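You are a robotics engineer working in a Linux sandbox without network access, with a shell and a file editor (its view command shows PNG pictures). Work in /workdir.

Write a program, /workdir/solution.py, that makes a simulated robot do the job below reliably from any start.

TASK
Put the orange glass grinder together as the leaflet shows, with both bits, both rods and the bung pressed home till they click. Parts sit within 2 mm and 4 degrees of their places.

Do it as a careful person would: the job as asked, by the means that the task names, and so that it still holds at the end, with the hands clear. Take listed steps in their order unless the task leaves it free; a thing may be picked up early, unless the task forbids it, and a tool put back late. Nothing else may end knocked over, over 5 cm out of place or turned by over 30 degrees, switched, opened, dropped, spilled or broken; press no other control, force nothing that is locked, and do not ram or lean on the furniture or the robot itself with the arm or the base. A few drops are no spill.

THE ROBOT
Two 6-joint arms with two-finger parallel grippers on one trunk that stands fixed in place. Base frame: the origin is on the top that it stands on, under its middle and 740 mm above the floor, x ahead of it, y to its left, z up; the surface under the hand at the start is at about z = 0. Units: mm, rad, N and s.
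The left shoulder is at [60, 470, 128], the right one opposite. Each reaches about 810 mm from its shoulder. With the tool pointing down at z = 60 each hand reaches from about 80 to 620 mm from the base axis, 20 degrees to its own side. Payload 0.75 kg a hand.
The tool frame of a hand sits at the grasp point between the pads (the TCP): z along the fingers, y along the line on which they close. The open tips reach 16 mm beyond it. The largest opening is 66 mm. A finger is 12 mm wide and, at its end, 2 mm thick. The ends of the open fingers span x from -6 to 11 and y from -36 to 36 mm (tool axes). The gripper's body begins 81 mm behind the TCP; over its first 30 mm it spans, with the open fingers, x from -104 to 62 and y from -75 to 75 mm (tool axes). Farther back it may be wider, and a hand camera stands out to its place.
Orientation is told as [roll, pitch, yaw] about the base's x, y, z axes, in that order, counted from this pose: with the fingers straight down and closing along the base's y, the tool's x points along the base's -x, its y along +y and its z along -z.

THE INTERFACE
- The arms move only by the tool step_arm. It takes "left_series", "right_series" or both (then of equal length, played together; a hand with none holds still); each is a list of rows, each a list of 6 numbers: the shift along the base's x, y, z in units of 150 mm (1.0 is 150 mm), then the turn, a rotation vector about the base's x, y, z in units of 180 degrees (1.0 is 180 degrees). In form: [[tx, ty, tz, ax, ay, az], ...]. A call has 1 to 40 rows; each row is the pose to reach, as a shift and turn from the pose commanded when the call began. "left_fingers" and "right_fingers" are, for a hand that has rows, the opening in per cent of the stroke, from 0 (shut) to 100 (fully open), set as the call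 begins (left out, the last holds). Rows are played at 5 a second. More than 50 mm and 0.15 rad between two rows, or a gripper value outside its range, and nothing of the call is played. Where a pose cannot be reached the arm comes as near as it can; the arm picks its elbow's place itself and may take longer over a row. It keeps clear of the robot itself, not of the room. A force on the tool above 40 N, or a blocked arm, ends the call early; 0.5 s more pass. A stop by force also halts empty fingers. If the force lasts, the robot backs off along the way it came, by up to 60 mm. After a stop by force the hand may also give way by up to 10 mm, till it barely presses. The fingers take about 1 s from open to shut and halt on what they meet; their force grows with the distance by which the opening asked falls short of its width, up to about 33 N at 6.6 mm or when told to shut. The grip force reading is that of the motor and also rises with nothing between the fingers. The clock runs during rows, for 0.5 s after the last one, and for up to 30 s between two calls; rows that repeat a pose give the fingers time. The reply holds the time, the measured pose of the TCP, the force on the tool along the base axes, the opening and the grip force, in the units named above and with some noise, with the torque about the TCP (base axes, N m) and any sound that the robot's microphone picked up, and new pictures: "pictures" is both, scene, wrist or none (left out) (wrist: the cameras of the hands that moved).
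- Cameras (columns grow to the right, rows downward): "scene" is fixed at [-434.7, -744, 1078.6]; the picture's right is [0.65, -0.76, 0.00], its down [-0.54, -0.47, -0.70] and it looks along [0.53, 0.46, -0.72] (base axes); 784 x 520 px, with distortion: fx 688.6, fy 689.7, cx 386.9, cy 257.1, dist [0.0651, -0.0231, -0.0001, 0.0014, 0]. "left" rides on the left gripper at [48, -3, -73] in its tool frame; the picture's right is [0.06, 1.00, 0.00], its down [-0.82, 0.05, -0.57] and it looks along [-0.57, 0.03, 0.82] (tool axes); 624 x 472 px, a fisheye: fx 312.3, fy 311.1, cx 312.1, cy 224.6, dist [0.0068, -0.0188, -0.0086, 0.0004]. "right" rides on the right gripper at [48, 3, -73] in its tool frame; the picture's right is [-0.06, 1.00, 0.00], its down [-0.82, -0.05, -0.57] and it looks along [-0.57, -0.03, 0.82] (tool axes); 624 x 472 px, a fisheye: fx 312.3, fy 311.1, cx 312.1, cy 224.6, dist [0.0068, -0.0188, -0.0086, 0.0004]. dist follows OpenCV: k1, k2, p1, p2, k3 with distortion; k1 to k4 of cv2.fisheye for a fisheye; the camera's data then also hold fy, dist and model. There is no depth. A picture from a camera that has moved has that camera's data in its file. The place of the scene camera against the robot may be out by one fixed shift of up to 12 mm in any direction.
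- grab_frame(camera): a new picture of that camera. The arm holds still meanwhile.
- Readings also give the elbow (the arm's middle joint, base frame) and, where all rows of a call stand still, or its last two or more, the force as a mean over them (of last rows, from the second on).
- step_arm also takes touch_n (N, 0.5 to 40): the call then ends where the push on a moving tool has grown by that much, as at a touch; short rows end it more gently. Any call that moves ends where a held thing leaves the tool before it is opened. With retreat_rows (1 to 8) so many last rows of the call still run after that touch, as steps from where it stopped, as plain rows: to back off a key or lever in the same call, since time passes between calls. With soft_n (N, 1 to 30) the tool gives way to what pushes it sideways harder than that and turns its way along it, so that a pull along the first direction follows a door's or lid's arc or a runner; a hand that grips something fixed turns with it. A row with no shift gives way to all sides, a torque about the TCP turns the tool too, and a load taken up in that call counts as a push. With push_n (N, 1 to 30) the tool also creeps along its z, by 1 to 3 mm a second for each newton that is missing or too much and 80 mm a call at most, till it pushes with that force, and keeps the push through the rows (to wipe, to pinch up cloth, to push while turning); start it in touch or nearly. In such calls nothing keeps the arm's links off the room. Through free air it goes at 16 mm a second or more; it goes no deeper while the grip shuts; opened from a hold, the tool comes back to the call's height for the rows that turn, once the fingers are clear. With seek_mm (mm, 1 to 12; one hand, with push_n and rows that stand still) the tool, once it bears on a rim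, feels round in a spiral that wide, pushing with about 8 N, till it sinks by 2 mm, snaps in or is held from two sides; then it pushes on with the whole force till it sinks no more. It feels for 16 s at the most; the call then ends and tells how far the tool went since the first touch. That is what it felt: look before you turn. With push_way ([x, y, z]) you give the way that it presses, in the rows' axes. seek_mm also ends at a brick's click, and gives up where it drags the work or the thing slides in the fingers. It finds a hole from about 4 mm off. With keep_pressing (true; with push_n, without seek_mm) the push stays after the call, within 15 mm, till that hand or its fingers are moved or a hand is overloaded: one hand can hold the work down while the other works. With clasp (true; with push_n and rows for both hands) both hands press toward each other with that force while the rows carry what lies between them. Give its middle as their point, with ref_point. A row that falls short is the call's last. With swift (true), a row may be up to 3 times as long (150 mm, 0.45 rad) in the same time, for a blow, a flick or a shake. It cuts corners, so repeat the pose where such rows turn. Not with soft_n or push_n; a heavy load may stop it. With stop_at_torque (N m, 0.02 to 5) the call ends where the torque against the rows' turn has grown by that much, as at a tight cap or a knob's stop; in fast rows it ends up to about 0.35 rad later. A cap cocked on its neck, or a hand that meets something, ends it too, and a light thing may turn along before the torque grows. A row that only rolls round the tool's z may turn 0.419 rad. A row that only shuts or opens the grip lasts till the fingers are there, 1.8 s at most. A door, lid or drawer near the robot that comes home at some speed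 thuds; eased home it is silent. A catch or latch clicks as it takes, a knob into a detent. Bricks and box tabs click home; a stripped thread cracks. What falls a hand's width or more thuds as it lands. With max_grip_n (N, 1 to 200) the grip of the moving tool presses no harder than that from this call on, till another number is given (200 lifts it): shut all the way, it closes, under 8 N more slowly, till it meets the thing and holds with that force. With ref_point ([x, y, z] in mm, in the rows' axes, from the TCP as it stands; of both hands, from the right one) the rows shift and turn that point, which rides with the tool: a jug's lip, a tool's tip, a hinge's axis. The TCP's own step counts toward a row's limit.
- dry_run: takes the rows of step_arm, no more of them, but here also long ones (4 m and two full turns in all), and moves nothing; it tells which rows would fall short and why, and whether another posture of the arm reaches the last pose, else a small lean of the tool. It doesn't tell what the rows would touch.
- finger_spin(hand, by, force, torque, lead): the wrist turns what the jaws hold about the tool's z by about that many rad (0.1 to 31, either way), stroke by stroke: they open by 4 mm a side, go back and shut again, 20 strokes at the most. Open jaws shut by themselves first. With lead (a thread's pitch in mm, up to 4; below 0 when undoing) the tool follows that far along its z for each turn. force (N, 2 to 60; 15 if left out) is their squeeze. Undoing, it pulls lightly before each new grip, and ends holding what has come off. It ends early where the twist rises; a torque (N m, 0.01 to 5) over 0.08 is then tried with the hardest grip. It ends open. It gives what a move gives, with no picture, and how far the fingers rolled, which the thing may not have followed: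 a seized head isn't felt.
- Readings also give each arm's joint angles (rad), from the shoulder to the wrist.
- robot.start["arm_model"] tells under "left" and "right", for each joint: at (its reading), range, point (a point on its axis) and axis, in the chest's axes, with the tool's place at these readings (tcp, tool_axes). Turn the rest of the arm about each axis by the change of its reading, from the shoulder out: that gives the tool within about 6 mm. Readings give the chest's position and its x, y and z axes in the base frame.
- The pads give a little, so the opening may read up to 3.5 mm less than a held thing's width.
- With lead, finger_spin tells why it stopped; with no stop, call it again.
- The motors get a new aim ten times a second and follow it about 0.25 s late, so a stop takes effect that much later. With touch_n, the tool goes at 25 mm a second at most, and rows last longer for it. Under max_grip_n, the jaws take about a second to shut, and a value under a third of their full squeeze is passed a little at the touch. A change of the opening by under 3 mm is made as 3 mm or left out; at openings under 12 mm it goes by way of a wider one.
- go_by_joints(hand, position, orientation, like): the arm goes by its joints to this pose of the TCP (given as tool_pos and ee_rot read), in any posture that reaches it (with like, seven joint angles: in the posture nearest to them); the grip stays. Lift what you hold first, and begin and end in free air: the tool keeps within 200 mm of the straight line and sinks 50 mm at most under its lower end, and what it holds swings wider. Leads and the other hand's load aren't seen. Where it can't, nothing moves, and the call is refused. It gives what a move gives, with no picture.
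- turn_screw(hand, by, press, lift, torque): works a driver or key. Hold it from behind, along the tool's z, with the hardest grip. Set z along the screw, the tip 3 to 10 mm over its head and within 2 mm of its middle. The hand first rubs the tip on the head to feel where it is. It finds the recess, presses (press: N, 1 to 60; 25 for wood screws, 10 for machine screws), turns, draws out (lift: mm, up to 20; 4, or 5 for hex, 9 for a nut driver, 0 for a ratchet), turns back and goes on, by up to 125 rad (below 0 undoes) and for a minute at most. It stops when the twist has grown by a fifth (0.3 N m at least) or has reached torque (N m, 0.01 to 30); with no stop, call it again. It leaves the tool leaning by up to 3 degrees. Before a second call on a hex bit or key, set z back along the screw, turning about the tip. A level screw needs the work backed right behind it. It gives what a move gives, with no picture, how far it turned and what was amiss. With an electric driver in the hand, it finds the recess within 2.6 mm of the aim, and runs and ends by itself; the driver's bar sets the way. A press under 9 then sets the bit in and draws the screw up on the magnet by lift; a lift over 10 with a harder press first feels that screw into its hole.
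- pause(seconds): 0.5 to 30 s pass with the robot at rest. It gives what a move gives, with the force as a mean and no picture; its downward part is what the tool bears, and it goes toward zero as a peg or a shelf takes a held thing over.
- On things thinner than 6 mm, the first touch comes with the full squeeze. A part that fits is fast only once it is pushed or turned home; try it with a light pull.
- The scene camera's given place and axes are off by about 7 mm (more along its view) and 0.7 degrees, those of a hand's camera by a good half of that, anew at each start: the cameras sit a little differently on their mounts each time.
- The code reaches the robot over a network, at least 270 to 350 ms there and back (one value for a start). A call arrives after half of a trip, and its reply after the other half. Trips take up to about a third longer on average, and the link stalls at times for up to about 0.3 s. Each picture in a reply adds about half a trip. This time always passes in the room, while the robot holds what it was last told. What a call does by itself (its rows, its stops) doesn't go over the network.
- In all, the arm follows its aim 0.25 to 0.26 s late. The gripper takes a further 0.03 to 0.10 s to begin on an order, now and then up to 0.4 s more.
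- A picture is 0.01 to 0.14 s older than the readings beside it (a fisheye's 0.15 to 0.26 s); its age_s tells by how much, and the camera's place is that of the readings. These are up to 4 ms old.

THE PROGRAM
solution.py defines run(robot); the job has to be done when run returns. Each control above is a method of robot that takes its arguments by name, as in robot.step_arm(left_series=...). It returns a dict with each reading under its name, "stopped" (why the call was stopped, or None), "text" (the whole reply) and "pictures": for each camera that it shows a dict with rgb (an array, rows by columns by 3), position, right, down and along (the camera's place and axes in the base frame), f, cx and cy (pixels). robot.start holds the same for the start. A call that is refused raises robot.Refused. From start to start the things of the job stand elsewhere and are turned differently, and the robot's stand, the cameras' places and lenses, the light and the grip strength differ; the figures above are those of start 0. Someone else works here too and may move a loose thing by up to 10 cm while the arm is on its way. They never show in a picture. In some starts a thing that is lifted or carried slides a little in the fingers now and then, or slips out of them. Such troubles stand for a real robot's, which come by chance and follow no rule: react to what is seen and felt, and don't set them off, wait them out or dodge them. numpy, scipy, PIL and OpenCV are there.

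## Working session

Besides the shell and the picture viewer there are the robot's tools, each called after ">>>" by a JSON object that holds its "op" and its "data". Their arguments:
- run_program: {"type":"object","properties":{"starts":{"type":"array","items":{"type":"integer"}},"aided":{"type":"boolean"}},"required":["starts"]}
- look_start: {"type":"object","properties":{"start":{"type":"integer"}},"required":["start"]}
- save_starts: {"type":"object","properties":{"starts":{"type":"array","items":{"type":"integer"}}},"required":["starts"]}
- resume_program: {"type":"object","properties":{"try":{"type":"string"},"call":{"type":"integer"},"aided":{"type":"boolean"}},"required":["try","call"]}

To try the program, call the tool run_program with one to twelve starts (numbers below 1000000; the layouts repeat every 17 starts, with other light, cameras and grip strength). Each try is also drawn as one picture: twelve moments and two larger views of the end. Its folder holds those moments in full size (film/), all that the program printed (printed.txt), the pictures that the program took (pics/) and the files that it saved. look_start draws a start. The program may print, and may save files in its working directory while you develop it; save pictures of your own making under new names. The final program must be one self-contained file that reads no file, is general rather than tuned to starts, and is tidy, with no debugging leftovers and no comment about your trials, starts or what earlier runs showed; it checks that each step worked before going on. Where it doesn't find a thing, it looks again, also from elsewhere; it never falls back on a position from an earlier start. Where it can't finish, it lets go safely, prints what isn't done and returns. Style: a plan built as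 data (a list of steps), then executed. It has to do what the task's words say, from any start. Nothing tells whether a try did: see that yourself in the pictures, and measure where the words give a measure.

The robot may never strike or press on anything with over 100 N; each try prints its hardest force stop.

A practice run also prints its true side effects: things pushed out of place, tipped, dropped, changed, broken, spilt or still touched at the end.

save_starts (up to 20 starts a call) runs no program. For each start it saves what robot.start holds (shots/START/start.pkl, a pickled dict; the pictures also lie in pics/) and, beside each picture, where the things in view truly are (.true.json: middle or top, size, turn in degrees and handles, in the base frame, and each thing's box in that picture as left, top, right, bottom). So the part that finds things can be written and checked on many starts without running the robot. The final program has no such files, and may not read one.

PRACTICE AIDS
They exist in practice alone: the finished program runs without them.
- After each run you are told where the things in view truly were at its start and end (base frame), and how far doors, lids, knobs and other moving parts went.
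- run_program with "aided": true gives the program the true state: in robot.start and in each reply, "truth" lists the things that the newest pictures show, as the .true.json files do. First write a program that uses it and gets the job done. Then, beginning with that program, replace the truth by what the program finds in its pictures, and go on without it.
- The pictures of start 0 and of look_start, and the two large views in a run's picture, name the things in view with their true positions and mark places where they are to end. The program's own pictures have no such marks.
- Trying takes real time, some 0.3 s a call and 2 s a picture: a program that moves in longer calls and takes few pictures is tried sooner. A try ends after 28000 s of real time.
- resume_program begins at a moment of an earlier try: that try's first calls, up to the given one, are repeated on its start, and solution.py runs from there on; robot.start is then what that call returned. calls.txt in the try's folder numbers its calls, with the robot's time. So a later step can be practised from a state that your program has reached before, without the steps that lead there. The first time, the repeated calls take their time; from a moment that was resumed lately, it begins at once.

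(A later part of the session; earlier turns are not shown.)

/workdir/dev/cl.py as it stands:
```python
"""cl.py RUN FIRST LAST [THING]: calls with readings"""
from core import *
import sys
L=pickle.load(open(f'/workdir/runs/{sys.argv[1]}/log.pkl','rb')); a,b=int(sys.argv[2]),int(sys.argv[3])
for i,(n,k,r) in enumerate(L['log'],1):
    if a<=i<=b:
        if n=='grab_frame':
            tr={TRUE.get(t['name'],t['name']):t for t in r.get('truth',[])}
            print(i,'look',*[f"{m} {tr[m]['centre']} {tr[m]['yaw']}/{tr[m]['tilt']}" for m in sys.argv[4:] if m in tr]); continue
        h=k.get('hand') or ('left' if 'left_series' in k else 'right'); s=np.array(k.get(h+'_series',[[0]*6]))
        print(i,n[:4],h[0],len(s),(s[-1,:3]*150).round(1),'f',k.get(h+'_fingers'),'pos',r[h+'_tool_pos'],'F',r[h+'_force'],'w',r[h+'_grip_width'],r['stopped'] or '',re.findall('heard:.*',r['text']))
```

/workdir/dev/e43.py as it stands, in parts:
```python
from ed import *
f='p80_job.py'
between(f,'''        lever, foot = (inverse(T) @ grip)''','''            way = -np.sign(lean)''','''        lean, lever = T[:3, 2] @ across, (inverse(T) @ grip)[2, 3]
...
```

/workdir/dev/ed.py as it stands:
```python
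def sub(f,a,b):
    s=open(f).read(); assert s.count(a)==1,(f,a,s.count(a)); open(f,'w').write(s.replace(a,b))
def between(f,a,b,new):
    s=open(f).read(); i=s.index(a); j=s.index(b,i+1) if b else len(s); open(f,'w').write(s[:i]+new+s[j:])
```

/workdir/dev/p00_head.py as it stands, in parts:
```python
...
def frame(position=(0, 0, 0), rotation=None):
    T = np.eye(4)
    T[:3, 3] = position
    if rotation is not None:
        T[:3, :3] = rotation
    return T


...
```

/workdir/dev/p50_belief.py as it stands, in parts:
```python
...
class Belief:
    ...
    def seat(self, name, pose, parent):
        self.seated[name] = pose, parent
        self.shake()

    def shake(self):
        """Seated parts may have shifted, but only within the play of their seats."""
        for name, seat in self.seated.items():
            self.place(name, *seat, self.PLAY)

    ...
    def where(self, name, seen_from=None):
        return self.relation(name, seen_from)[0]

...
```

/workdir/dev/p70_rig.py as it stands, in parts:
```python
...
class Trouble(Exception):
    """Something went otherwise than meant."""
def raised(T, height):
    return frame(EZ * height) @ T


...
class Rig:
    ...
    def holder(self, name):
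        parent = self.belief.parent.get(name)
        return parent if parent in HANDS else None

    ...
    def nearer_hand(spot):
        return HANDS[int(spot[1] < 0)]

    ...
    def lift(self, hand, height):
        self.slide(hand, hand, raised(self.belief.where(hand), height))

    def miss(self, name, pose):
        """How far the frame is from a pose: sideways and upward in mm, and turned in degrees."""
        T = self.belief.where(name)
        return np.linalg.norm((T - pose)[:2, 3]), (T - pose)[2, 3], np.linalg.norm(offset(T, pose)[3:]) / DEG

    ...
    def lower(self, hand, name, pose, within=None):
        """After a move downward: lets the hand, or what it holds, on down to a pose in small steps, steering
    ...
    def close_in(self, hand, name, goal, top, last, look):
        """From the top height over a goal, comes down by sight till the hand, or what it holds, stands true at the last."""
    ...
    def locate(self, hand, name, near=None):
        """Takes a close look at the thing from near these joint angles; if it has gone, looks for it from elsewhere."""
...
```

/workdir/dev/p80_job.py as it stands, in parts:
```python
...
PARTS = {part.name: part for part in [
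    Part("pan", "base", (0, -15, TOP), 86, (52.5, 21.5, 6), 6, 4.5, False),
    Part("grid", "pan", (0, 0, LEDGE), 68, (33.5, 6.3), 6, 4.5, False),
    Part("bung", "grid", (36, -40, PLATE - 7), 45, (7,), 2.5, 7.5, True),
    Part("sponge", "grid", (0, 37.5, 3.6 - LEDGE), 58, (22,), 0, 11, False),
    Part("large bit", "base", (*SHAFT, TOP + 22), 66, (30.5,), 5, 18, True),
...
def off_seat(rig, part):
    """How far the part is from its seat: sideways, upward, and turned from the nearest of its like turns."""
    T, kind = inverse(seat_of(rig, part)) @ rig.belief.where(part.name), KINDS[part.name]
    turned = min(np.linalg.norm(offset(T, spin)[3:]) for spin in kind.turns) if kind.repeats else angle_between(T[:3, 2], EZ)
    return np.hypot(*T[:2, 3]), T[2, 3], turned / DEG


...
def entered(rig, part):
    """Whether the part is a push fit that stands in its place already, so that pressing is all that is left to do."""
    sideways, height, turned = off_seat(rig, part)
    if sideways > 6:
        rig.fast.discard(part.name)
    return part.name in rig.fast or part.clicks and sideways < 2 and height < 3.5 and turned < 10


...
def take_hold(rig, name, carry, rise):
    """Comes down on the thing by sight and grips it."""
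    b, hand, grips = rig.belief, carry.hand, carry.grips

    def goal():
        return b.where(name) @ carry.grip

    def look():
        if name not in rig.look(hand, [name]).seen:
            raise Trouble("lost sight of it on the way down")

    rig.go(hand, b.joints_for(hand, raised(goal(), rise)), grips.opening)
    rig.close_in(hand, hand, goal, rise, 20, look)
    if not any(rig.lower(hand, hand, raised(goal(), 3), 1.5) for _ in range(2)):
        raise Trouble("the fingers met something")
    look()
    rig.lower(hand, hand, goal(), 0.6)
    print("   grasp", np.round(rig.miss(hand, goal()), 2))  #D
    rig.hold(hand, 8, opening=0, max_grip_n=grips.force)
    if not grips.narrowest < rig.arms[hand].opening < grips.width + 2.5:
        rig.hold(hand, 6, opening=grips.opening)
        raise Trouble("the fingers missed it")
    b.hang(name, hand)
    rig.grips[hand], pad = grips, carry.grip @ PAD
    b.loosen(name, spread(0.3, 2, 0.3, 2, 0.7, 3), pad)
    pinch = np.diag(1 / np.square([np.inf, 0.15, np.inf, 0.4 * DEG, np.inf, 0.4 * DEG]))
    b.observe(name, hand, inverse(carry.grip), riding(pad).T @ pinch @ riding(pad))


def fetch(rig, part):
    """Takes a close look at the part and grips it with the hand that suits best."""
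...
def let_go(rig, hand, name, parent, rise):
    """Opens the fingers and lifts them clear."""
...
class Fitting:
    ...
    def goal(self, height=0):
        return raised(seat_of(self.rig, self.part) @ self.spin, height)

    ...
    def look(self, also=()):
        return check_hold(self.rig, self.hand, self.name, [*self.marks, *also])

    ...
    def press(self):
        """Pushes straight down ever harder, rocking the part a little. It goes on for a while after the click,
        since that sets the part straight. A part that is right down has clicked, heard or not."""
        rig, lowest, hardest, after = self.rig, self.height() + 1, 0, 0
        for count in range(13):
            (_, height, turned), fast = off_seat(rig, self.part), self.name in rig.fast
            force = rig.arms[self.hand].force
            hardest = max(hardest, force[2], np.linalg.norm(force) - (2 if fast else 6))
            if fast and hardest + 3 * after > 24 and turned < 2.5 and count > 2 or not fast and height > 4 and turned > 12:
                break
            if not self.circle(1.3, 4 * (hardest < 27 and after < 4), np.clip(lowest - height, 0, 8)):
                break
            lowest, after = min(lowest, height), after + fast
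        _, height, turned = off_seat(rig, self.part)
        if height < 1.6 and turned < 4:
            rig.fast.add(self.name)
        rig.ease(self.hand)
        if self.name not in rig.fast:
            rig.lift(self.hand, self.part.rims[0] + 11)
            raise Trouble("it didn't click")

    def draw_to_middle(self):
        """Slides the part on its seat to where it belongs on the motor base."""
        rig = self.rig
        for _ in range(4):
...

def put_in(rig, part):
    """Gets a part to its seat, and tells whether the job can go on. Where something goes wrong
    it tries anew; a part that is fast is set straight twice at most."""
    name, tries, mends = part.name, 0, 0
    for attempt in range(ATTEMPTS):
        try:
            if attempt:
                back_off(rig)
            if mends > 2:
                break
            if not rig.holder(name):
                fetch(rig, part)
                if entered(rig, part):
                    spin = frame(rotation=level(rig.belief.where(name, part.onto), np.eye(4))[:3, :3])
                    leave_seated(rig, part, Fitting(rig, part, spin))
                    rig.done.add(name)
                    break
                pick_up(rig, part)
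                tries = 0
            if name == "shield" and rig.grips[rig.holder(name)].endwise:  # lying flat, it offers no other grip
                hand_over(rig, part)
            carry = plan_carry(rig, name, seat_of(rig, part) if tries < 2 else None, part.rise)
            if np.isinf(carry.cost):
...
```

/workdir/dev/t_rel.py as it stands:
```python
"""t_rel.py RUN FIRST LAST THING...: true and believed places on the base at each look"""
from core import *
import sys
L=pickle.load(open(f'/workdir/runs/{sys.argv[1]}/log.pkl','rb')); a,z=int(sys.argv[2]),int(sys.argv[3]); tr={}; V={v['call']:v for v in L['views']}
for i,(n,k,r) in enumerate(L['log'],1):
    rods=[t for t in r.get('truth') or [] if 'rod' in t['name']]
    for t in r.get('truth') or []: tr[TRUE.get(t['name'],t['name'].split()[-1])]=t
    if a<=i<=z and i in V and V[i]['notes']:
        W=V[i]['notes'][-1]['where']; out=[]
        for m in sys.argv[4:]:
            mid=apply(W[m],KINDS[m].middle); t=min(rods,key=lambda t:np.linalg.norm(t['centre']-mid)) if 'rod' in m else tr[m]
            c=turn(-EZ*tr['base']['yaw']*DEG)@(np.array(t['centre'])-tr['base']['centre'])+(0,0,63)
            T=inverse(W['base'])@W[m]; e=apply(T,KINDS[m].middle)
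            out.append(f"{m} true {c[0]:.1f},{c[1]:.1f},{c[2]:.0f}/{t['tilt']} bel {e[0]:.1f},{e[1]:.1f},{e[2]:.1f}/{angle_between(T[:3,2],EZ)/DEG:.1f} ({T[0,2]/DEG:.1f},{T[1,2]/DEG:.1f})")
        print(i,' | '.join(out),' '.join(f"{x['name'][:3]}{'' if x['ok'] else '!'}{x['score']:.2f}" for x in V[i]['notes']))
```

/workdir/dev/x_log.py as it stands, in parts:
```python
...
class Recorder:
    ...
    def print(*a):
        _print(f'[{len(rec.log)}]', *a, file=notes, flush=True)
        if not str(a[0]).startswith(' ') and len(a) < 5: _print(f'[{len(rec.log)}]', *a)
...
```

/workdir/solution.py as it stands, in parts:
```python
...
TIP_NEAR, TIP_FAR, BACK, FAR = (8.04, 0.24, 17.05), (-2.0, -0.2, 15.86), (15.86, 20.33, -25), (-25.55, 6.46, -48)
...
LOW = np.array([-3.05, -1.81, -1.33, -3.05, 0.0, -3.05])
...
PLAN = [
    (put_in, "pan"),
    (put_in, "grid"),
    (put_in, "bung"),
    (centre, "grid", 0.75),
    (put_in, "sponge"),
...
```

```bash
cd /workdir/runs; grep -n "\] bung" -A32 042_start212/notes.txt | sed -n 1,60p | cut -c1-140; cd ../dev; export OMP_NUM_THREADS=1; python t_rel.py 042_start213 314 376 sponge | cut -c1-200; cat an_end.py
```

```text
21:[195] bung left 0.03 tilt -15 at [ 0.  0. 16.] w 22 False
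22-[201]    close left [14.61  0.75  0.    0.38]
23-[215]    grasp [ 0.79 -4.04  0.57]
24-[225]    close bung [18.06  1.36  0.71  0.21]
25-[233]    rim 7 [0.33 0.28 0.15]
26-[238]    felt [0.1 4.  0.7] [ 4.4 -5.  11.8]
27-[240]    seen [0.1 4.1 0.6] 
28-[242]    circle 1.3 4 [0.2 4.2 0.8] [ 3.1 -2.   4.1]  
29-[244]    circle 1.3 4 [0.2 4.1 0.7] [ 4.  -2.8  9.6]  
30-[246]    circle 1.3 4 [0.2 3.3 0.8] [ 1.7 -1.5 12.4]  
31-[248]    circle 1.3 4 [0.2 1.4 0.5] [ 3.6 -2.9 16.2] CLICK 
32-[250]    circle 1.3 4 [0.3 1.3 0.4] [ 5.6 -5.  25.1] CLICK 
33-[254]    after True [0.45 1.99 0.41]
34-[256]    off middle [-0.24  0.06  0.3   0.1   0.01  0.52] 0.54
35-[259] sponge right 0.21 tilt -22 at [ 0.  0. 36.] w 26 False
36-[265]    close right [20.37  1.15 -0.66  0.25]
37-[276]    grasp [ 0.21 -0.72  0.25]
38-[284]       only ['stand', 'grid', 'sponge']
39-[286]       only ['stand', 'grid', 'sponge']
40-[286]    close sponge [18.25  0.19  8.13  0.6 ]
41-[296]    rim 22 [0.41 2.76 0.47]
42-[309]    felt [ 0.6 -0.1  1.7] [ 6.9 17.2  8.8]
43-[311]    seen [0.2 0.  1.5] 
44-[314]    after True [ 0.61 -0.1   0.48]
45-[317]    off middle [-0.81  1.05  0.29  0.07  0.04  0.48] 1.59
46-[319] grid left 0.42 tilt -7 at [61.  0. 14.] w 3.2 False
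47-[325]    close left [22.9   1.41  0.82  0.43]
48-[334]    grasp [ 0.57 -0.14  0.25]
49-[336]    middle True [-0.88  1.15  0.6   0.09  0.06  0.51]
50-[340]    middle True [-0.64  0.97  0.62  0.06  0.09  0.25]
51-[344]    middle True [-0.04 -0.3   0.74  0.05  0.07  0.03]
52-[350]    off middle [-0.26 -0.04  0.13  0.1   0.05 -0.09] 0.32
53-[352] large bit left 1.66 tilt -7 at [ 0.  0. 16.] w 19 False
316 sponge true 147.6,110.8,81/0 bel 147.7,111.9,81.3/0.4 (-0.1,0.4) spo0.77
319 sponge true -0.3,22.2,155/1 bel -0.3,22.6,154.8/0.6 (-0.5,0.2) sta0.64 bas0.75 gri0.89 spo0.64
320 sponge true -0.3,22.2,155/1 bel -0.4,22.7,154.9/0.6 (-0.6,0.2) sta0.63 bas0.74 gri0.89 spo0.64
322 sponge true -1.2,23.3,149/0 bel -0.9,23.3,149.0/0.6 (0.1,-0.6) sta0.64 bas0.70 gri0.87 spo0.72
324 sponge true -0.3,22.2,134/0 bel -0.8,22.0,134.5/0.7 (0.5,-0.4) sta0.65 bas0.69 gri0.88 spo0.71
331 sponge true -0.3,22.2,126/1 bel -0.5,22.9,126.5/1.0 (0.9,-0.4) sta0.66 bas0.75 gri0.88 spo0.70
336 sponge true -0.4,21.2,118/1 bel -0.3,21.5,118.1/0.8 (0.8,-0.1) sta0.67 bas0.75 gri0.88 spo0.69
346 sponge true -0.4,21.2,99/0 bel -1.0,24.6,97.2/13.5 (1.3,-13.3) sta0.70 bas0.69 gri0.86 spo0.60
348 sponge true 0.6,21.1,152/0 bel 0.3,21.2,151.9/0.2 (0.2,-0.0) sta0.64 bas0.75 gri0.89 spo0.72
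350 sponge true -1.2,23.3,139/0 bel -1.2,23.5,139.4/0.3 (-0.2,-0.2) sta0.64 bas0.70 gri0.89 spo0.71
352 sponge true -1.3,22.3,136/0 bel -1.4,22.6,135.9/0.7 (0.2,-0.7) sta0.64 bas0.71 gri0.88 spo0.71
358 sponge true -0.4,21.2,126/1 bel -0.4,21.3,126.3/0.9 (0.4,-0.8) sta0.65 bas0.76 gri0.89 spo0.71
367 sponge true 0.6,21.1,117/1 bel -0.2,21.4,116.8/1.7 (0.8,-1.5) sta0.66 bas0.71 gri0.88 spo0.67
376 sponge true 0.6,21.1,99/1 bel -0.3,23.5,96.8/13.6 (1.4,-13.4) sta0.69 bas0.71 gri0.87 spo0.62
"""an_end.py RUNPREFIX... : the true end state of each part, and its tilt when it snapped"""
from core import *
import glob,sys
for d in sorted(sum((glob.glob(f'/workdir/runs/{p}*') for p in sys.argv[1:]),[])):
    L=pickle.load(open(d+'/log.pkl','rb'))
    tr=[r['truth'] for n,k,r in L['log'] if r.get('truth')]
    end=tr[-1]; base=[t for t in end if 'base' in t['name']][0]
    out=[]
    for t in end:
        if not any(x in t['name'] for x in ('base','leaflet','stand')):
            c=turn(-EZ*base['yaw']*DEG)@(np.array(t['centre'])-base['centre'])
            out.append(f"{TRUE.get(t['name'],t['name']).split()[-2 if 'bit' in t['name'] else -1][:5]} {t['centre'][2]:.0f}/{t['tilt']}")
    sn=[[t['tilt'] for t in r['truth'] if 'small' in t['name']] for n,k,r in L['log'] if 'snap' in r.get('text','') and r.get('truth')]
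    print(d[14:],len(L['log']),' '.join(out),'small at snaps',sum(sn,[]))
```

```bash
cd /workdir/runs; grep -n "\] bung" -A26 039_start16/notes.txt | sed -n 1,70p | cut -c1-140; cd ../dev; python cl.py 042_start216 510 526 | cut -c1-160
```

```text
25:[232] bung right 0.02 tilt -15 at [ 0.  0. 16.] w 22 False
26-[238]    close right [14.54  1.38  0.04  0.29]
27-[251]    grasp [ 0.34 -4.53  0.41]
28:[253] bung: DROPPED at [394.  39.  22.]
29:[256] bung: let fall
30:[261] bung left 0.02 tilt -15 at [ 0.  0. 16.] w 22 False
31-[267]    close left [15.35  1.43  0.52  0.53]
32-[280]    grasp [ 0.4  -3.12  0.15]
33-[290]    close bung [16.9   2.32  1.79  0.35]
34-[295]    rim 7 [0.27 3.06 0.08]
35-[302]    circle 1.5 1 [0.3 3.8 0.3] [-1.6  4.9  5.4]  
36-[303]    felt [0.3 3.8 0.4] [-1.7  6.2  9.2]
37-[305]    seen [0.3 3.9 0.2] 
38-[307]    circle 1.3 4 [0.3 4.  0.1] [-0.1 -3.4  3.1]  
39-[309]    circle 1.3 4 [0.4 4.  0.1] [ 1.  -5.  10.3]  
40-[311]    circle 1.3 4 [0.4 3.4 0.4] [0.  1.9 9.6]  
41-[313]    circle 1.3 4 [0.  0.  0.4] [ 2.  -8.4 18.9] CLICK 
42-[315]    circle 1.3 4 [ 0.3 -0.2  0.7] [ 0.9 -4.8 21.1] CLICK 
43-[319]    after True [0.13 0.01 0.21]
44-[322]    off middle [-0.82  0.97  0.31  0.04  0.01 -0.1 ] 1.33
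45-[324] grid right -0.01 tilt 0 at [61.  0. 14.] w 3.2 False
46-[330]    close right [26.02  2.05  0.21  0.49]
47-[339]    grasp [ 0.51 -0.58  0.4 ]
48-[341]    middle True [-1.14  1.24  0.67  0.13 -0.02 -0.06]
49-[345]    middle True [-0.42  0.82  0.84  0.22 -0.06 -0.25]
50-[349]    middle True [-0.05  0.44  0.95  0.18  0.08 -0.22]
51-[353]    middle True [ 0.81 -0.81  0.77  0.15  0.16  0.18]
52-[362]    off middle [-0.99 -0.26  0.25  0.05  0.02  0.17] 1.12
53-[364] grid right -0.01 tilt 0 at [61.  0. 14.] w 3.2 False
54-[370]    close right [27.08  0.94  0.53  0.36]
55-[384]    grasp [ 0.89 -1.61  0.28]
56-[386]    middle True [-1.18  0.11  0.55  0.02  0.02  0.32]
510 look
511 step r 2 [-0.6 -0.2 -4.9] f None pos [328.6, 93.3, 63.6] F [0.4, 4.5, 4.5] w 24.5  []
512 step r 2 [-0.5  0.2 -3.6] f None pos [328.6, 93.3, 60.7] F [-1.3, -2.5, 1.7] w 24.5  []
513 step r 2 [-0.5  0.1 -2.8] f None pos [328.4, 93.1, 57.9] F [1.5, -0.6, 3.8] w 24.5  []
514 step r 2 [-0.4  0.3 -2.5] f None pos [328.6, 93.3, 55.1] F [1.1, -1.3, 2.6] w 24.5  []
515 step r 2 [-0.5  0.1 -2.5] f None pos [328.2, 93.4, 53.1] F [1.8, 2.0, 3.0] w 24.5  []
516 step r 2 [-0.2  0.  -2.5] f None pos [327.1, 93.9, 51.0] F [-0.2, -1.4, 2.3] w 24.5  []
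517 step r 2 [ 0.6 -0.4 -1.5] f None pos [327.0, 93.8, 49.3] F [0.7, 0.6, 3.6] w 24.5  []
518 look
519 step r 2 [ 0.5 -0.4 -2.6] f None pos [327.3, 92.2, 43.5] F [-5.8, -10.6, 0.0] w 24.5  []
520 step r 2 [0.4 0.7 0.3] f None pos [327.3, 92.1, 42.2] F [-6.0, -10.7, 0.2] w 24.5  []
521 step r 2 [0.4 0.8 0.4] f None pos [328.6, 93.7, 42.9] F [1.5, 2.6, 3.6] w 24.5  []
522 step r 2 [-0.6 -0.3 -0.2] f None pos [327.9, 93.9, 42.6] F [1.7, 4.0, 2.4] w 24.5  []
523 step r 2 [-0.1 -0.5 -0.2] f None pos [327.6, 93.3, 41.2] F [3.2, 6.0, 2.3] w 24.5  []
524 step r 8 [0. 0. 0.] f 0.0 pos [327.6, 93.2, 40.9] F [-3.3, -6.6, 1.0] w 14.6  []
525 step r 6 [0. 0. 0.] f 37.878787878787875 pos [327.7, 93.3, 40.9] F [-3.4, -7.1, -0.3] w 24.5  []
526 step r 8 [ 0.7  0.8 56.8] f None pos [327.0, 92.6, 71.3] F [0.2, -1.1, -6.4] w 24.5  []
```

```bash
cd /workdir/dev; mkdir -p old42; cp p??_*.py old42/; cat x_drop.py | head -50; cat mk.sh mkfinal.sh; python3 - <<'E'
from ed import *
f='p80_job.py'
sub(f,'''    rig.close_in(hand, hand, goal, rise, 20, look)
    if not any(rig.lower(hand, hand, raised(goal(), 3), 1.5) for _ in range(2)):
        raise Trouble("the fingers met something")
    look()
    rig.lower(hand, hand, goal(), 0.6)
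    print("   grasp", np.round(rig.miss(hand, goal()), 2))  #D
''','''    for top, spare in ((rise, 0), (45, 1.5), (45, 2.5)):  # with too deep a grip, the fingertips would bear on the seat
        rig.close_in(hand, hand, goal, top, 20, look)
        if not any(rig.lower(hand, hand, raised(goal(), 3 + spare), 1.5) for _ in range(2)):
            raise Trouble("the fingers met something")
        look()
        rig.lower(hand, hand, raised(goal(), spare), 0.6)
        print("   grasp", np.round(rig.miss(hand, goal()), 2))  #D
        if rig.miss(hand, goal())[1] > (-2 if PARTS[name].clicks else -3.5):
            break
''')
sub(f,'''        if self.name not in rig.fast:
            rig.lift(self.hand, self.part.rims[0] + 11)
            raise Trouble("it didn't click")
''','''        if self.name not in rig.fast:
            if entered(rig, self.part):  # it is gripped anew where it stands, since it may take the grid along if lifted
                let_go(rig, self.hand, self.name, self.part.onto, self.part.rise)
            else:
                rig.lift(self.hand, self.part.rims[0] + 11)
            raise Trouble("it didn't click")
''')
sub(f,'''def put_in(rig, part):
''','''def restore(rig, part):
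    """Looks whether a seated part is still in place, and puts it in anew if not. Tells whether it is in place then."""
    b = rig.belief
    b.shake()
    rig.locate(rig.nearer_hand(b.where("base")[:3, 3]), part.name)
    sideways, height, _ = off_seat(rig, part)
    print("   restore", np.round(off_seat(rig, part), 1))  #D
    if max(sideways, abs(height)) > 5:
        del b.seated[part.name]
        rig.done.discard(part.name)
        if put_in(rig, part):
            b.seat(part.name, frame(part.seat), part.onto)
    return part.name in rig.done


def put_in(rig, part):
''')
sub(f,'''            if not rig.holder(name):
                fetch(rig, part)
                if entered''','''            if not rig.holder(name):
                if attempt and part.onto == "grid" and not restore(rig, PARTS["grid"]):
                    return False
                fetch(rig, part)
                if entered''')
E
grep -n "def hand_over" -A16 p80_job.py
```

```text
_follow = Rig.follow
DROP = None
_rng = None
def follow(s, hand, path, **options):
    global _rng, DROP
    if _rng is None:
        _rng = np.random.default_rng(int(abs(s.robot.start["left_tool_pos"][0] * 10)) + 1)
        DROP = set(_rng.permutation(list(PARTS))[:4])
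    name = s.held(hand)
    if name in DROP and len(path) > 5 and _rng.random() < 0.6:
        DROP.discard(name)
        k = int(_rng.uniform(0.3, 0.9) * len(path)) + 1
        _follow(s, hand, path[:k], **options)
        print(f"{name}: DROPPED at {s.belief.where(name)[:3, 3].round()}")
        s.hold(hand, 3, opening=s.grips[hand].width + 3.5)
        s.hold(hand, 3, opening=s.grips[hand].width + 14)
        s.hold(hand, 7, opening=0)
        raise Trouble("let fall")
    return _follow(s, hand, path, **options)
Rig.follow = follow
#!/bin/bash
cd /workdir/dev; cat p[0-9][0-9]_*.py "$@" > /workdir/solution.py
#!/bin/bash
cd /workdir/dev; cat p[0-9][0-9]_*.py | grep -v '#D$' > /workdir/solution.py
python3 -m py_compile /workdir/solution.py && wc /workdir/solution.py
155:def hand_over(rig, part):
156-    """Holds the part upright for the other hand, which takes it from above."""
157-    giver = rig.holder(part.name)
158-    q, carry = plan_handover(rig, part.name, seat_of(rig, part), part.rise)
159-    print("   hand over", giver, round(carry.cost, 2), q.round(2))  #D
160-    if np.isinf(carry.cost):
161-        raise Trouble("no way to hand it over")
162-    rig.go(giver, q)
163-    check_hold(rig, giver, part.name, [])
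164-    take_hold(rig, part.name, carry, part.rise)
165-    rig.hold(giver, 6, opening=rig.grips[giver].opening)
166-    rig.slide(giver, giver, rig.belief.where(giver) @ frame(-35 * EZ))
167-    rig.go(giver, PARKED)
168-
169-
170-class Fitting:
171-    """One go at getting a held part into its seat, where it is to have that spin about its own axis."""
```

```bash
cd /workdir/dev; cat > x_low.py <<'E'

PLAN[4:] = []
_take, _entered, _state = take_hold, entered, dict(n=0, lift=False)
def take_hold(rig, name, carry, rise):
    if name != "bung" or _state["n"] or entered(rig, PARTS[name]):
        return _take(rig, name, carry, rise)
    _state["n"] += 1
    _state["lift"] = int(abs(rig.robot.start["left_tool_pos"][0] * 10)) % 3 > 0
    print(f"bung: LOW GRIP lift={_state['lift']}")
    lowest = min((carry.grip @ frame(p))[2, 3] for p in (TIP_NEAR, TIP_FAR))
    _take(rig, name, carry._replace(grip=raised(carry.grip, min(0, 4.8 - lowest))), rise)
def entered(rig, part):
    if _state["lift"] and rig.holder(part.name) and part.name == "bung" and off_seat(rig, part)[0] < 5:
        _state["lift"] = False
        return False
    return _entered(rig, part)
E
./mk.sh x_low.py x_log.py; python3 -m py_compile ../solution.py
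```

```text
(no output)
```

>>> {"op": "run_program", "data": {"starts": [228,212,16,204,222,14], "aided": true}}

```text
start 228: the program ran to its end; ended at 647 s after 339 calls; force stops 0; side effects: none; picture: runs/043_start228/film.png
truly, at the start (base frame, mm): grinder motor base middle [291.0, -43.0, 63.0], turned -95.0 degrees; grinder water pan middle [170.0, 274.0, 13.0], turned -129.0 degrees; grinder work grid middle [199.0, -241.0, 12.0], turned -43.0 degrees; wick sponge middle [263.0, -438.0, 23.0], turned -38.0 degrees; splash shield middle [432.0, 329.0, 69.0], turned -81.0 degrees; large grinding bit middle [484.0, -53.0, 11.0], turned 174.0 degrees; small grinding bit middle [218.0, -418.0, 15.0], turned -119.0 degrees; filler bung middle [458.0, 41.0, 10.0], turned 0.0 degrees; shield rod middle [450.0, 210.0, 42.0], turned -81.0 degrees; shield rod middle [457.0, 161.0, 42.0], turned -81.0 degrees; draining stand middle [444.0, 250.0, 16.0], turned -81.0 degrees; grinder leaflet middle [611.0, -89.0, 133.0], turned -90.0 degrees
truly, at the end (base frame, mm): grinder motor base middle [291.0, -43.0, 63.0], turned -95.0 degrees; grinder water pan middle [277.0, -41.0, 85.0], turned -95.0 degrees; grinder work grid middle [276.0, -42.0, 103.0], turned -95.0 degrees; wick sponge middle [263.0, -438.0, 23.0], turned -38.0 degrees; splash shield middle [432.0, 329.0, 69.0], turned -81.0 degrees; large grinding bit middle [484.0, -53.0, 11.0], turned 174.0 degrees; small grinding bit middle [218.0, -418.0, 15.0], turned -119.0 degrees; filler bung middle [234.0, -74.0, 100.0], turned -9.0 degrees; shield rod middle [450.0, 210.0, 42.0], turned -81.0 degrees; shield rod middle [457.0, 161.0, 42.0], turned -81.0 degrees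; draining stand middle [444.0, 250.0, 16.0], turned -81.0 degrees
[178] bung: LOW GRIP lift=True
[339] not done: sponge, large bit, small bit, first rod, second rod, shield

start 212: the program ran to its end; ended at 778 s after 413 calls; force stops 0; side effects: none; picture: runs/043_start212/film.png
truly, at the start (base frame, mm): grinder motor base middle [398.0, 32.0, 63.0], turned 98.0 degrees; grinder water pan middle [126.0, 191.0, 13.0], turned -42.0 degrees; grinder work grid middle [247.0, -233.0, 12.0], turned 176.0 degrees; wick sponge middle [408.0, -338.0, 23.0], turned -93.0 degrees; splash shield middle [451.0, 451.0, 69.0], turned -86.0 degrees; large grinding bit middle [158.0, -92.0, 11.0], turned -19.0 degrees; small grinding bit middle [264.0, -84.0, 15.0], turned 25.0 degrees; filler bung middle [262.0, 1.0, 10.0], turned -127.0 degrees; shield rod middle [459.0, 332.0, 42.0], turned -86.0 degrees; shield rod middle [463.0, 282.0, 42.0], turned -86.0 degrees; draining stand middle [457.0, 372.0, 16.0], turned -86.0 degrees; grinder leaflet middle [652.0, 22.0, 133.0], turned -87.0 degrees
truly, at the end (base frame, mm): grinder motor base middle [398.0, 32.0, 63.0], turned 98.0 degrees; grinder water pan middle [413.0, 34.0, 85.0], turned 98.0 degrees; grinder work grid middle [413.0, 34.0, 103.0], turned 98.0 degrees; wick sponge middle [408.0, -338.0, 23.0], turned -93.0 degrees; splash shield middle [451.0, 451.0, 69.0], turned -86.0 degrees; large grinding bit middle [158.0, -92.0, 11.0], turned -19.0 degrees; small grinding bit middle [264.0, -84.0, 15.0], turned 25.0 degrees; filler bung middle [447.0, 75.0, 100.0], turned -143.0 degrees; shield rod middle [459.0, 332.0, 42.0], turned -86.0 degrees; shield rod middle [463.0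, 282.0, 42.0], turned -86.0 degrees; draining stand middle [457.0, 372.0, 16.0], turned -86.0 degrees
[254] bung: LOW GRIP lift=False
[413] not done: sponge, large bit, small bit, first rod, second rod, shield

start 16: the program ran to its end; ended at 602 s after 304 calls; force stops 0; side effects: none; picture: runs/043_start16/film.png
truly, at the start (base frame, mm): grinder motor base middle [210.0, -46.0, 63.0], turned -86.0 degrees; grinder water pan middle [68.0, 167.0, 13.0], turned 51.0 degrees; grinder work grid middle [361.0, -231.0, 12.0], turned 97.0 degrees; wick sponge middle [171.0, -342.0, 23.0], turned 57.0 degrees; splash shield middle [311.0, 338.0, 69.0], turned -83.0 degrees; large grinding bit middle [116.0, -202.0, 11.0], turned 89.0 degrees; small grinding bit middle [112.0, -329.0, 15.0], turned 137.0 degrees; filler bung middle [394.0, 41.0, 10.0], turned 101.0 degrees; shield rod middle [327.0, 219.0, 42.0], turned -83.0 degrees; shield rod middle [333.0, 169.0, 42.0], turned -83.0 degrees; grinder leaflet middle [547.0, -155.0, 133.0], turned -89.0 degrees; draining stand middle [322.0, 258.0, 16.0], turned -83.0 degrees
truly, at the end (base frame, mm): grinder motor base middle [210.0, -46.0, 63.0], turned -86.0 degrees; grinder water pan middle [195.0, -47.0, 85.0], turned -86.0 degrees; grinder work grid middle [195.0, -47.0, 103.0], turned -86.0 degrees; wick sponge middle [171.0, -342.0, 23.0], turned 57.0 degrees; splash shield middle [311.0, 338.0, 69.0], turned -83.0 degrees; large grinding bit middle [116.0, -202.0, 11.0], turned 89.0 degrees; small grinding bit middle [112.0, -329.0, 15.0], turned 137.0 degrees; filler bung middle [157.0, -85.0, 102.0], turned 123.0 degrees; shield rod middle [327.0, 219.0, 42.0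], turned -83.0 degrees; shield rod middle [333.0, 169.0, 42.0], turned -83.0 degrees; draining stand middle [322.0, 258.0, 16.0], turned -83.0 degrees
[209] bung: LOW GRIP lift=False
[304] not done: sponge, large bit, small bit, first rod, second rod, shield

start 204: the program ran to its end; ended at 593 s after 333 calls; force stops 0; side effects: none; picture: runs/043_start204/film.png
truly, at the start (base frame, mm): grinder motor base middle [259.0, -94.0, 63.0], turned -96.0 degrees; grinder water pan middle [176.0, 179.0, 13.0], turned 2.0 degrees; grinder work grid middle [166.0, -284.0, 12.0], turned 79.0 degrees; wick sponge middle [285.0, -490.0, 23.0], turned 141.0 degrees; splash shield middle [429.0, 251.0, 69.0], turned -90.0 degrees; large grinding bit middle [225.0, -410.0, 11.0], turned 141.0 degrees; small grinding bit middle [273.0, -271.0, 15.0], turned -64.0 degrees; filler bung middle [366.0, -235.0, 10.0], turned -137.0 degrees; shield rod middle [430.0, 131.0, 42.0], turned -90.0 degrees; shield rod middle [430.0, 81.0, 42.0], turned -90.0 degrees; draining stand middle [429.0, 171.0, 16.0], turned -90.0 degrees; grinder leaflet middle [548.0, -292.0, 133.0], turned -95.0 degrees
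truly, at the end (base frame, mm): grinder motor base middle [259.0, -94.0, 63.0], turned -96.0 degrees; grinder water pan middle [245.0, -93.0, 85.0], turned -96.0 degrees; grinder work grid middle [245.0, -93.0, 103.0], turned -95.0 degrees; wick sponge middle [285.0, -490.0, 23.0], turned 141.0 degrees; splash shield middle [429.0, 251.0, 69.0], turned -90.0 degrees; large grinding bit middle [225.0, -410.0, 11.0], turned 141.0 degrees; small grinding bit middle [273.0, -271.0, 15.0], turned -64.0 degrees; filler bung middle [202.0, -125.0, 100.0], turned -98.0 degrees; shield rod middle [430.0, 131.0, 42.0], turned -90.0 degrees; shield rod middle [430.0, 81.0, 42.0], turned -90.0 degrees; grinder leaflet middle [548.0, -292.0, 133.0], turned -95.0 degrees
[41] pan: stopped in row 15 (left hand): the held thing left the tool; the commanded pose is now the measured one
[195] bung: LOW GRIP lift=False
[333] not done: sponge, large bit, small bit, first rod, second rod, shield

start 222: the program ran to its end; ended at 560 s after 286 calls; force stops 0; side effects: none; picture: runs/043_start222/film.png
truly, at the start (base frame, mm): grinder motor base middle [244.0, -48.0, 63.0], turned -155.0 degrees; grinder water pan middle [117.0, 228.0, 13.0], turned -27.0 degrees; grinder work grid middle [111.0, -276.0, 12.0], turned 76.0 degrees; wick sponge middle [277.0, -201.0, 23.0], turned 143.0 degrees; splash shield middle [352.0, 343.0, 69.0], turned -71.0 degrees; large grinding bit middle [274.0, -390.0, 11.0], turned -95.0 degrees; small grinding bit middle [387.0, -225.0, 15.0], turned -29.0 degrees; filler bung middle [397.0, -46.0, 10.0], turned 143.0 degrees; shield rod middle [391.0, 229.0, 42.0], turned -71.0 degrees; shield rod middle [407.0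, 182.0, 42.0], turned -71.0 degrees; grinder leaflet middle [569.0, -228.0, 133.0], turned -78.0 degrees; draining stand middle [378.0, 267.0, 16.0], turned -71.0 degrees
truly, at the end (base frame, mm): grinder motor base middle [244.0, -48.0, 63.0], turned -155.0 degrees; grinder water pan middle [238.0, -34.0, 85.0], turned -156.0 degrees; grinder work grid middle [238.0, -34.0, 103.0], turned -155.0 degrees; wick sponge middle [277.0, -201.0, 23.0], turned 143.0 degrees; splash shield middle [352.0, 343.0, 69.0], turned -71.0 degrees; large grinding bit middle [274.0, -390.0, 11.0], turned -95.0 degrees; small grinding bit middle [387.0, -225.0, 15.0], turned -29.0 degrees; filler bung middle [188.0, -13.0, 100.0], turned 126.0 degrees; shield rod middle [391.0, 229.0, 42.0], turned -71.0 degrees; shield rod middle [407.0, 182.0, 42.0], turned -71.0 degrees; draining stand middle [378.0, 267.0, 16.0], turned -71.0 degrees; grinder leaflet middle [569.0, -228.0, 133.0], turned -78.0 degrees
[155] bung: LOW GRIP lift=True
[286] not done: sponge, large bit, small bit, first rod, second rod, shield

start 14: the program ran to its end; ended at 565 s after 289 calls; force stops 0; side effects: none; picture: runs/043_start14/film.png
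truly, at the start (base frame, mm): grinder motor base middle [282.0, 36.0, 63.0], turned -100.0 degrees; grinder water pan middle [99.0, 258.0, 13.0], turned 132.0 degrees; grinder work grid middle [255.0, -193.0, 12.0], turned -78.0 degrees; wick sponge middle [420.0, -314.0, 23.0], turned -176.0 degrees; splash shield middle [351.0, 408.0, 69.0], turned -92.0 degrees; large grinding bit middle [42.0, -126.0, 11.0], turned -40.0 degrees; small grinding bit middle [336.0, -371.0, 15.0], turned -47.0 degrees; filler bung middle [429.0, 410.0, 10.0], turned 86.0 degrees; shield rod middle [347.0, 288.0, 42.0], turned -92.0 degrees; shield rod middle [345.0, 238.0, 42.0], turned -92.0 degrees; draining stand middle [348.0, 328.0, 16.0], turned -92.0 degrees; grinder leaflet middle [558.0, -28.0, 133.0], turned -88.0 degrees
truly, at the end (base frame, mm): grinder motor base middle [282.0, 36.0, 63.0], turned -100.0 degrees; grinder water pan middle [267.0, 38.0, 85.0], turned -100.0 degrees; grinder work grid middle [267.0, 38.0, 103.0], turned -100.0 degrees; wick sponge middle [420.0, -314.0, 23.0], turned -176.0 degrees; splash shield middle [351.0, 408.0, 69.0], turned -92.0 degrees; large grinding bit middle [42.0, -126.0, 11.0], turned -40.0 degrees; small grinding bit middle [336.0, -371.0, 15.0], turned -47.0 degrees; filler bung middle [221.0, 9.0, 100.0], turned -167.0 degrees; shield rod middle [347.0, 288.0, 42.0], turned -92.0 degrees; shield rod middle [345.0, 238.0, 42.0], turned -92.0 degrees; draining stand middle [348.0, 328.0, 16.0], turned -92.0 degrees
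[155] bung: LOW GRIP lift=False
[289] not done: sponge, large bit, small bit, first rod, second rod, shield
```

```bash
cd /workdir/runs; for d in 043_*; do echo == $d; grep "LOW GRIP" -A32 $d/notes.txt | grep -v "close\|middle" | cut -c1-110 | head -22; done
```

```text
== 043_start14
[155] bung: LOW GRIP lift=False
[169]    grasp [0.3  0.12 0.28]
[190]    restore [0.3 0.2 0.1]
[193] bung right -0.01 tilt -7 at [ 0.  0. 15.] w 22 False
[207]    grasp [0.32 0.54 0.42]
[223]    rim 7 [0.38 2.47 1.14]
[229]    circle 1.5 1 [0.2 4.3 1.6] [0.1 0.1 7. ]  
[230]    felt [0.2 4.1 1.6] [ 1.6  5.  12.9]
[232]    seen [0.2 4.3 1.8] 
[234]    circle 1.3 4 [0.3 4.5 1.9] [0.2 0.9 3. ]  
[236]    circle 1.3 4 [0.3 4.4 2. ] [ 0.6 -0.1  6.5]  
[238]    circle 1.3 4 [0.3 4.2 2.1] [ 1.5  4.  12.3]  
[240]    circle 1.3 4 [0.4 0.3 2. ] [ 1.   5.3 14.5] CLICK 
[242]    circle 1.3 4 [ 0.4 -0.1  1.6] [ 1.6  7.6 23.2] CLICK 
[246]    after True [0.18 0.32 0.65]
[251] grid left -0.02 tilt 0 at [-61.   0.  14.] w 3.2 False
[265]    grasp [0.51 0.6  0.41]
[289] not done: sponge, large bit, small bit, first rod, second rod, shield
== 043_start16
[209] bung: LOW GRIP lift=False
[223]    grasp [0.33 0.73 0.13]
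[242]    rim 7 [0.4  0.59 0.28]
[248]    circle 1.5 1 [0.2 4.5 0.9] [ 0.8 -2.9  8.5]  
[249]    felt [0.2 3.9 0.9] [ 0.4  0.4 14.1]
[251]    seen [0.3 4.  0.8] 
[253]    circle 1.3 4 [0.4 4.3 0.7] [-0.1 -1.   1. ]  
[255]    circle 1.3 4 [0.4 4.2 0.8] [ 0.1 -0.6  8.4]  
[257]    circle 1.3 4 [0.4 4.  1. ] [ 0.5  2.3 11.1]  
[259]    circle 1.3 4 [0.4 3.3 0.8] [ 1.6  2.4 16.8]  
[261]    circle 1.3 4 [0.4 1.2 0.6] [ 0.5  2.9 21.2] CLICK 
[263]    circle 1.3 4 [0.3 1.1 0.7] [-0.3  1.2 27.7] CLICK 
[267]    after True [0.33 1.53 0.75]
[271] grid right -0.01 tilt 0 at [61.  0. 14.] w 3.2 False
[287]    grasp [ 0.39 -1.91  0.4 ]
[304] not done: sponge, large bit, small bit, first rod, second rod, shield
== 043_start204
[195] bung: LOW GRIP lift=False
[211]    grasp [ 0.53 -0.77  0.23]
[229]    restore [0.2 0.2 0.6]
[231] bung right -0.0 tilt -7 at [ 0.  0. 15.] w 22 False
[245]    grasp [0.59 0.87 0.12]
[266]    rim 7 [0.6  0.53 0.54]
[271]    circle 1.5 1 [0.1 5.4 0.4] [ 0.4 -1.4  9.2]  
[273]    circle 2 1 [0.2 4.8 0.4] [ 0.7 -1.5  8.6]  
[274]    felt [0.3 3.8 0.4] [ 2.7  0.7 14. ]
[276]    seen [0.2 3.9 0.4] 
[278]    circle 1.3 4 [0.2 4.  0.5] [ 0.4 -1.6 -0.6]  
[280]    circle 1.3 4 [0.2 4.  0.6] [ 2.9  3.3 11.4]  
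[282]    circle 1.3 4 [0.3 3.9 0.4] [ 0.4  0.8 11.1]  
[284]    circle 1.3 4 [0.2 0.4 0.6] [1.3 2.2 9.5] CLICK 
[286]    circle 1.3 4 [ 0.1 -0.2  0.6] [ 2.5  1.4 21.6] CLICK 
[290]    after True [0.2  0.17 0.68]
[294] grid right -0.01 tilt 0 at [61.  0. 14.] w 3.2 False
[309]    grasp [ 0.39 -0.43  0.23]
[333] not done: sponge, large bit, small bit, first rod, second rod, shield
== 043_start212
[254] bung: LOW GRIP lift=False
[269]    grasp [0.17 0.28 0.37]
[287]    restore [0.6 0.2 0.1]
[289] bung left 0.02 tilt -15 at [ 0.  0. 16.] w 22 False
[307]    grasp [ 0.56 -2.12  0.24]
[323]    grasp [ 0.56 -0.78  0.39]
[341]    rim 7 [0.26 1.04 0.36]
[347]    circle 1.5 1 [0.1 5.1 0.7] [-4.8  4.1  1.8]  
[349]    circle 2 1 [0.2 4.7 0.8] [ 2.7 -2.   9.2]  
[350]    felt [0.4 4.  0.8] [ 5.  -5.  13.4]
[352]    seen [0.2 4.  0.6] 
[354]    circle 1.3 4 [0.2 4.2 0.8] [-0.1 -0.8  3.3]  
[356]    circle 1.3 4 [0.2 4.2 0.9] [ 5.3 -6.1 13.5]  
[358]    circle 1.3 4 [0.2 3.4 1. ] [ 5.4 -6.6 16.7]  
[360]    circle 1.3 4 [0.1 0.1 1. ] [-6.2  6.7 10.5] CLICK 
[362]    circle 1.3 4 [ 0.3 -0.6  0.7] [ 1.3 -0.6 18.7] CLICK 
[364]    circle 1.3 4 [ 0.3 -0.4  0.5] [-0.4  0.6 23.9] CLICK 
[368]    after True [0.27 0.26 0.66]
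[372] grid left 0.41 tilt -7 at [61.  0. 14.] w 3.2 False
[392]    grasp [ 1.47 -1.64  0.42]
[413] not done: sponge, large bit, small bit, first rod, second rod, shield
== 043_start222
[155] bung: LOW GRIP lift=True
[169]    grasp [0.3  0.88 0.21]
[192]    restore [0.3 0.1 0.3]
[194] bung right 0.01 tilt -7 at [ 0.  0. 15.] w 22 False
[208]    grasp [ 0.57 -0.4   0.41]
[223]    rim 7 [0.39 2.22 0.82]
[231]    circle 1.5 1 [0.3 4.2 1.1] [-1.6 -6.2  8.8]  
[232]    felt [0.2 4.1 1. ] [ 0.   0.1 13.5]
[234]    seen [0.3 4.1 1.1] 
[236]    circle 1.3 4 [0.3 4.2 1.1] [-1.3 -4.3  0.9]  
[238]    circle 1.3 4 [0.3 4.2 1.2] [ 1.8  5.  10.5]  
[240]    circle 1.3 4 [0.4 3.6 1.2] [-1.3 -3.   6.4]  
[242]    circle 1.3 4 [0.3 0.2 1.2] [-1.4 -5.1  8.8] CLICK 
[244]    circle 1.3 4 [ 0.1 -0.1  1.1] [-1.3 -7.5 15.5] CLICK 
[246]    circle 1.3 4 [ 0.  -0.2  1. ] [ 0.3  2.3 26.2] CLICK 
[250]    after True [0.38 0.71 1.29]
[254] grid right -0.03 tilt 0 at [61.  0. 14.] w 3.2 False
[269]    grasp [0.42 0.78 0.41]
[286] not done: sponge, large bit, small bit, first rod, second rod, shield
== 043_start228
[178] bung: LOW GRIP lift=True
[198]    grasp [ 0.57 -2.66  0.74]
[217]    grasp [ 1.02 -1.69  0.41]
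[237]    restore [0.3 0.2 0.1]
[240] bung right -0.0 tilt -7 at [ 0.  0. 15.] w 22 False
[255]    grasp [ 0.45 -0.35  0.21]
[276]    rim 7 [0.39 0.41 0.68]
[281]    felt [0.6 3.5 0.7] [ 1.2  2.5 14.9]
[283]    seen [0.1 3.8 0.8] 
[285]    circle 1.3 4 [0.1 4.  0.7] [-0.1 -1.7  0.6]  
[287]    circle 1.3 4 [0.2 3.9 0.9] [ 0.5 -0.4  7.6]  
[289]    circle 1.3 4 [0.2 3.8 1. ] [ 0.2 -4.1  6.9]  
[291]    circle 1.3 4 [0.2 0.3 1.1] [ 1.1  1.9 12.5] CLICK 
[293]    circle 1.3 4 [ 0.2 -0.3  1. ] [-0.5 -1.4 19. ] CLICK 
[295]    circle 1.3 4 [ 0.2 -0.5  0.9] [ 1.9  2.3 20.4] CLICK 
[299]    after True [0.17 0.23 0.85]
[303] grid right -0.01 tilt 0 at [61.  0. 14.] w 3.2 False
[322]    grasp [ 0.49 -1.94  0.24]
[339] not done: sponge, large bit, small bit, first rod, second rod, shield
```

```bash
cd /workdir/dev; cat >> x_low.py <<'E'
_stop, _note = stopovers, note
def stopovers(rig, name):
    return [] if name == "bung" and not _state.get("noted") else _stop(rig, name)
def note(rig, part, trouble):
    if part.name == "bung": _state["noted"] = True
    _note(rig, part, trouble)
E
sed -i 's/4.8 - lowest/4.3 - lowest/' x_low.py
./mk.sh x_low.py x_log.py; python3 -m py_compile ../solution.py
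```

```text
(no output)
```

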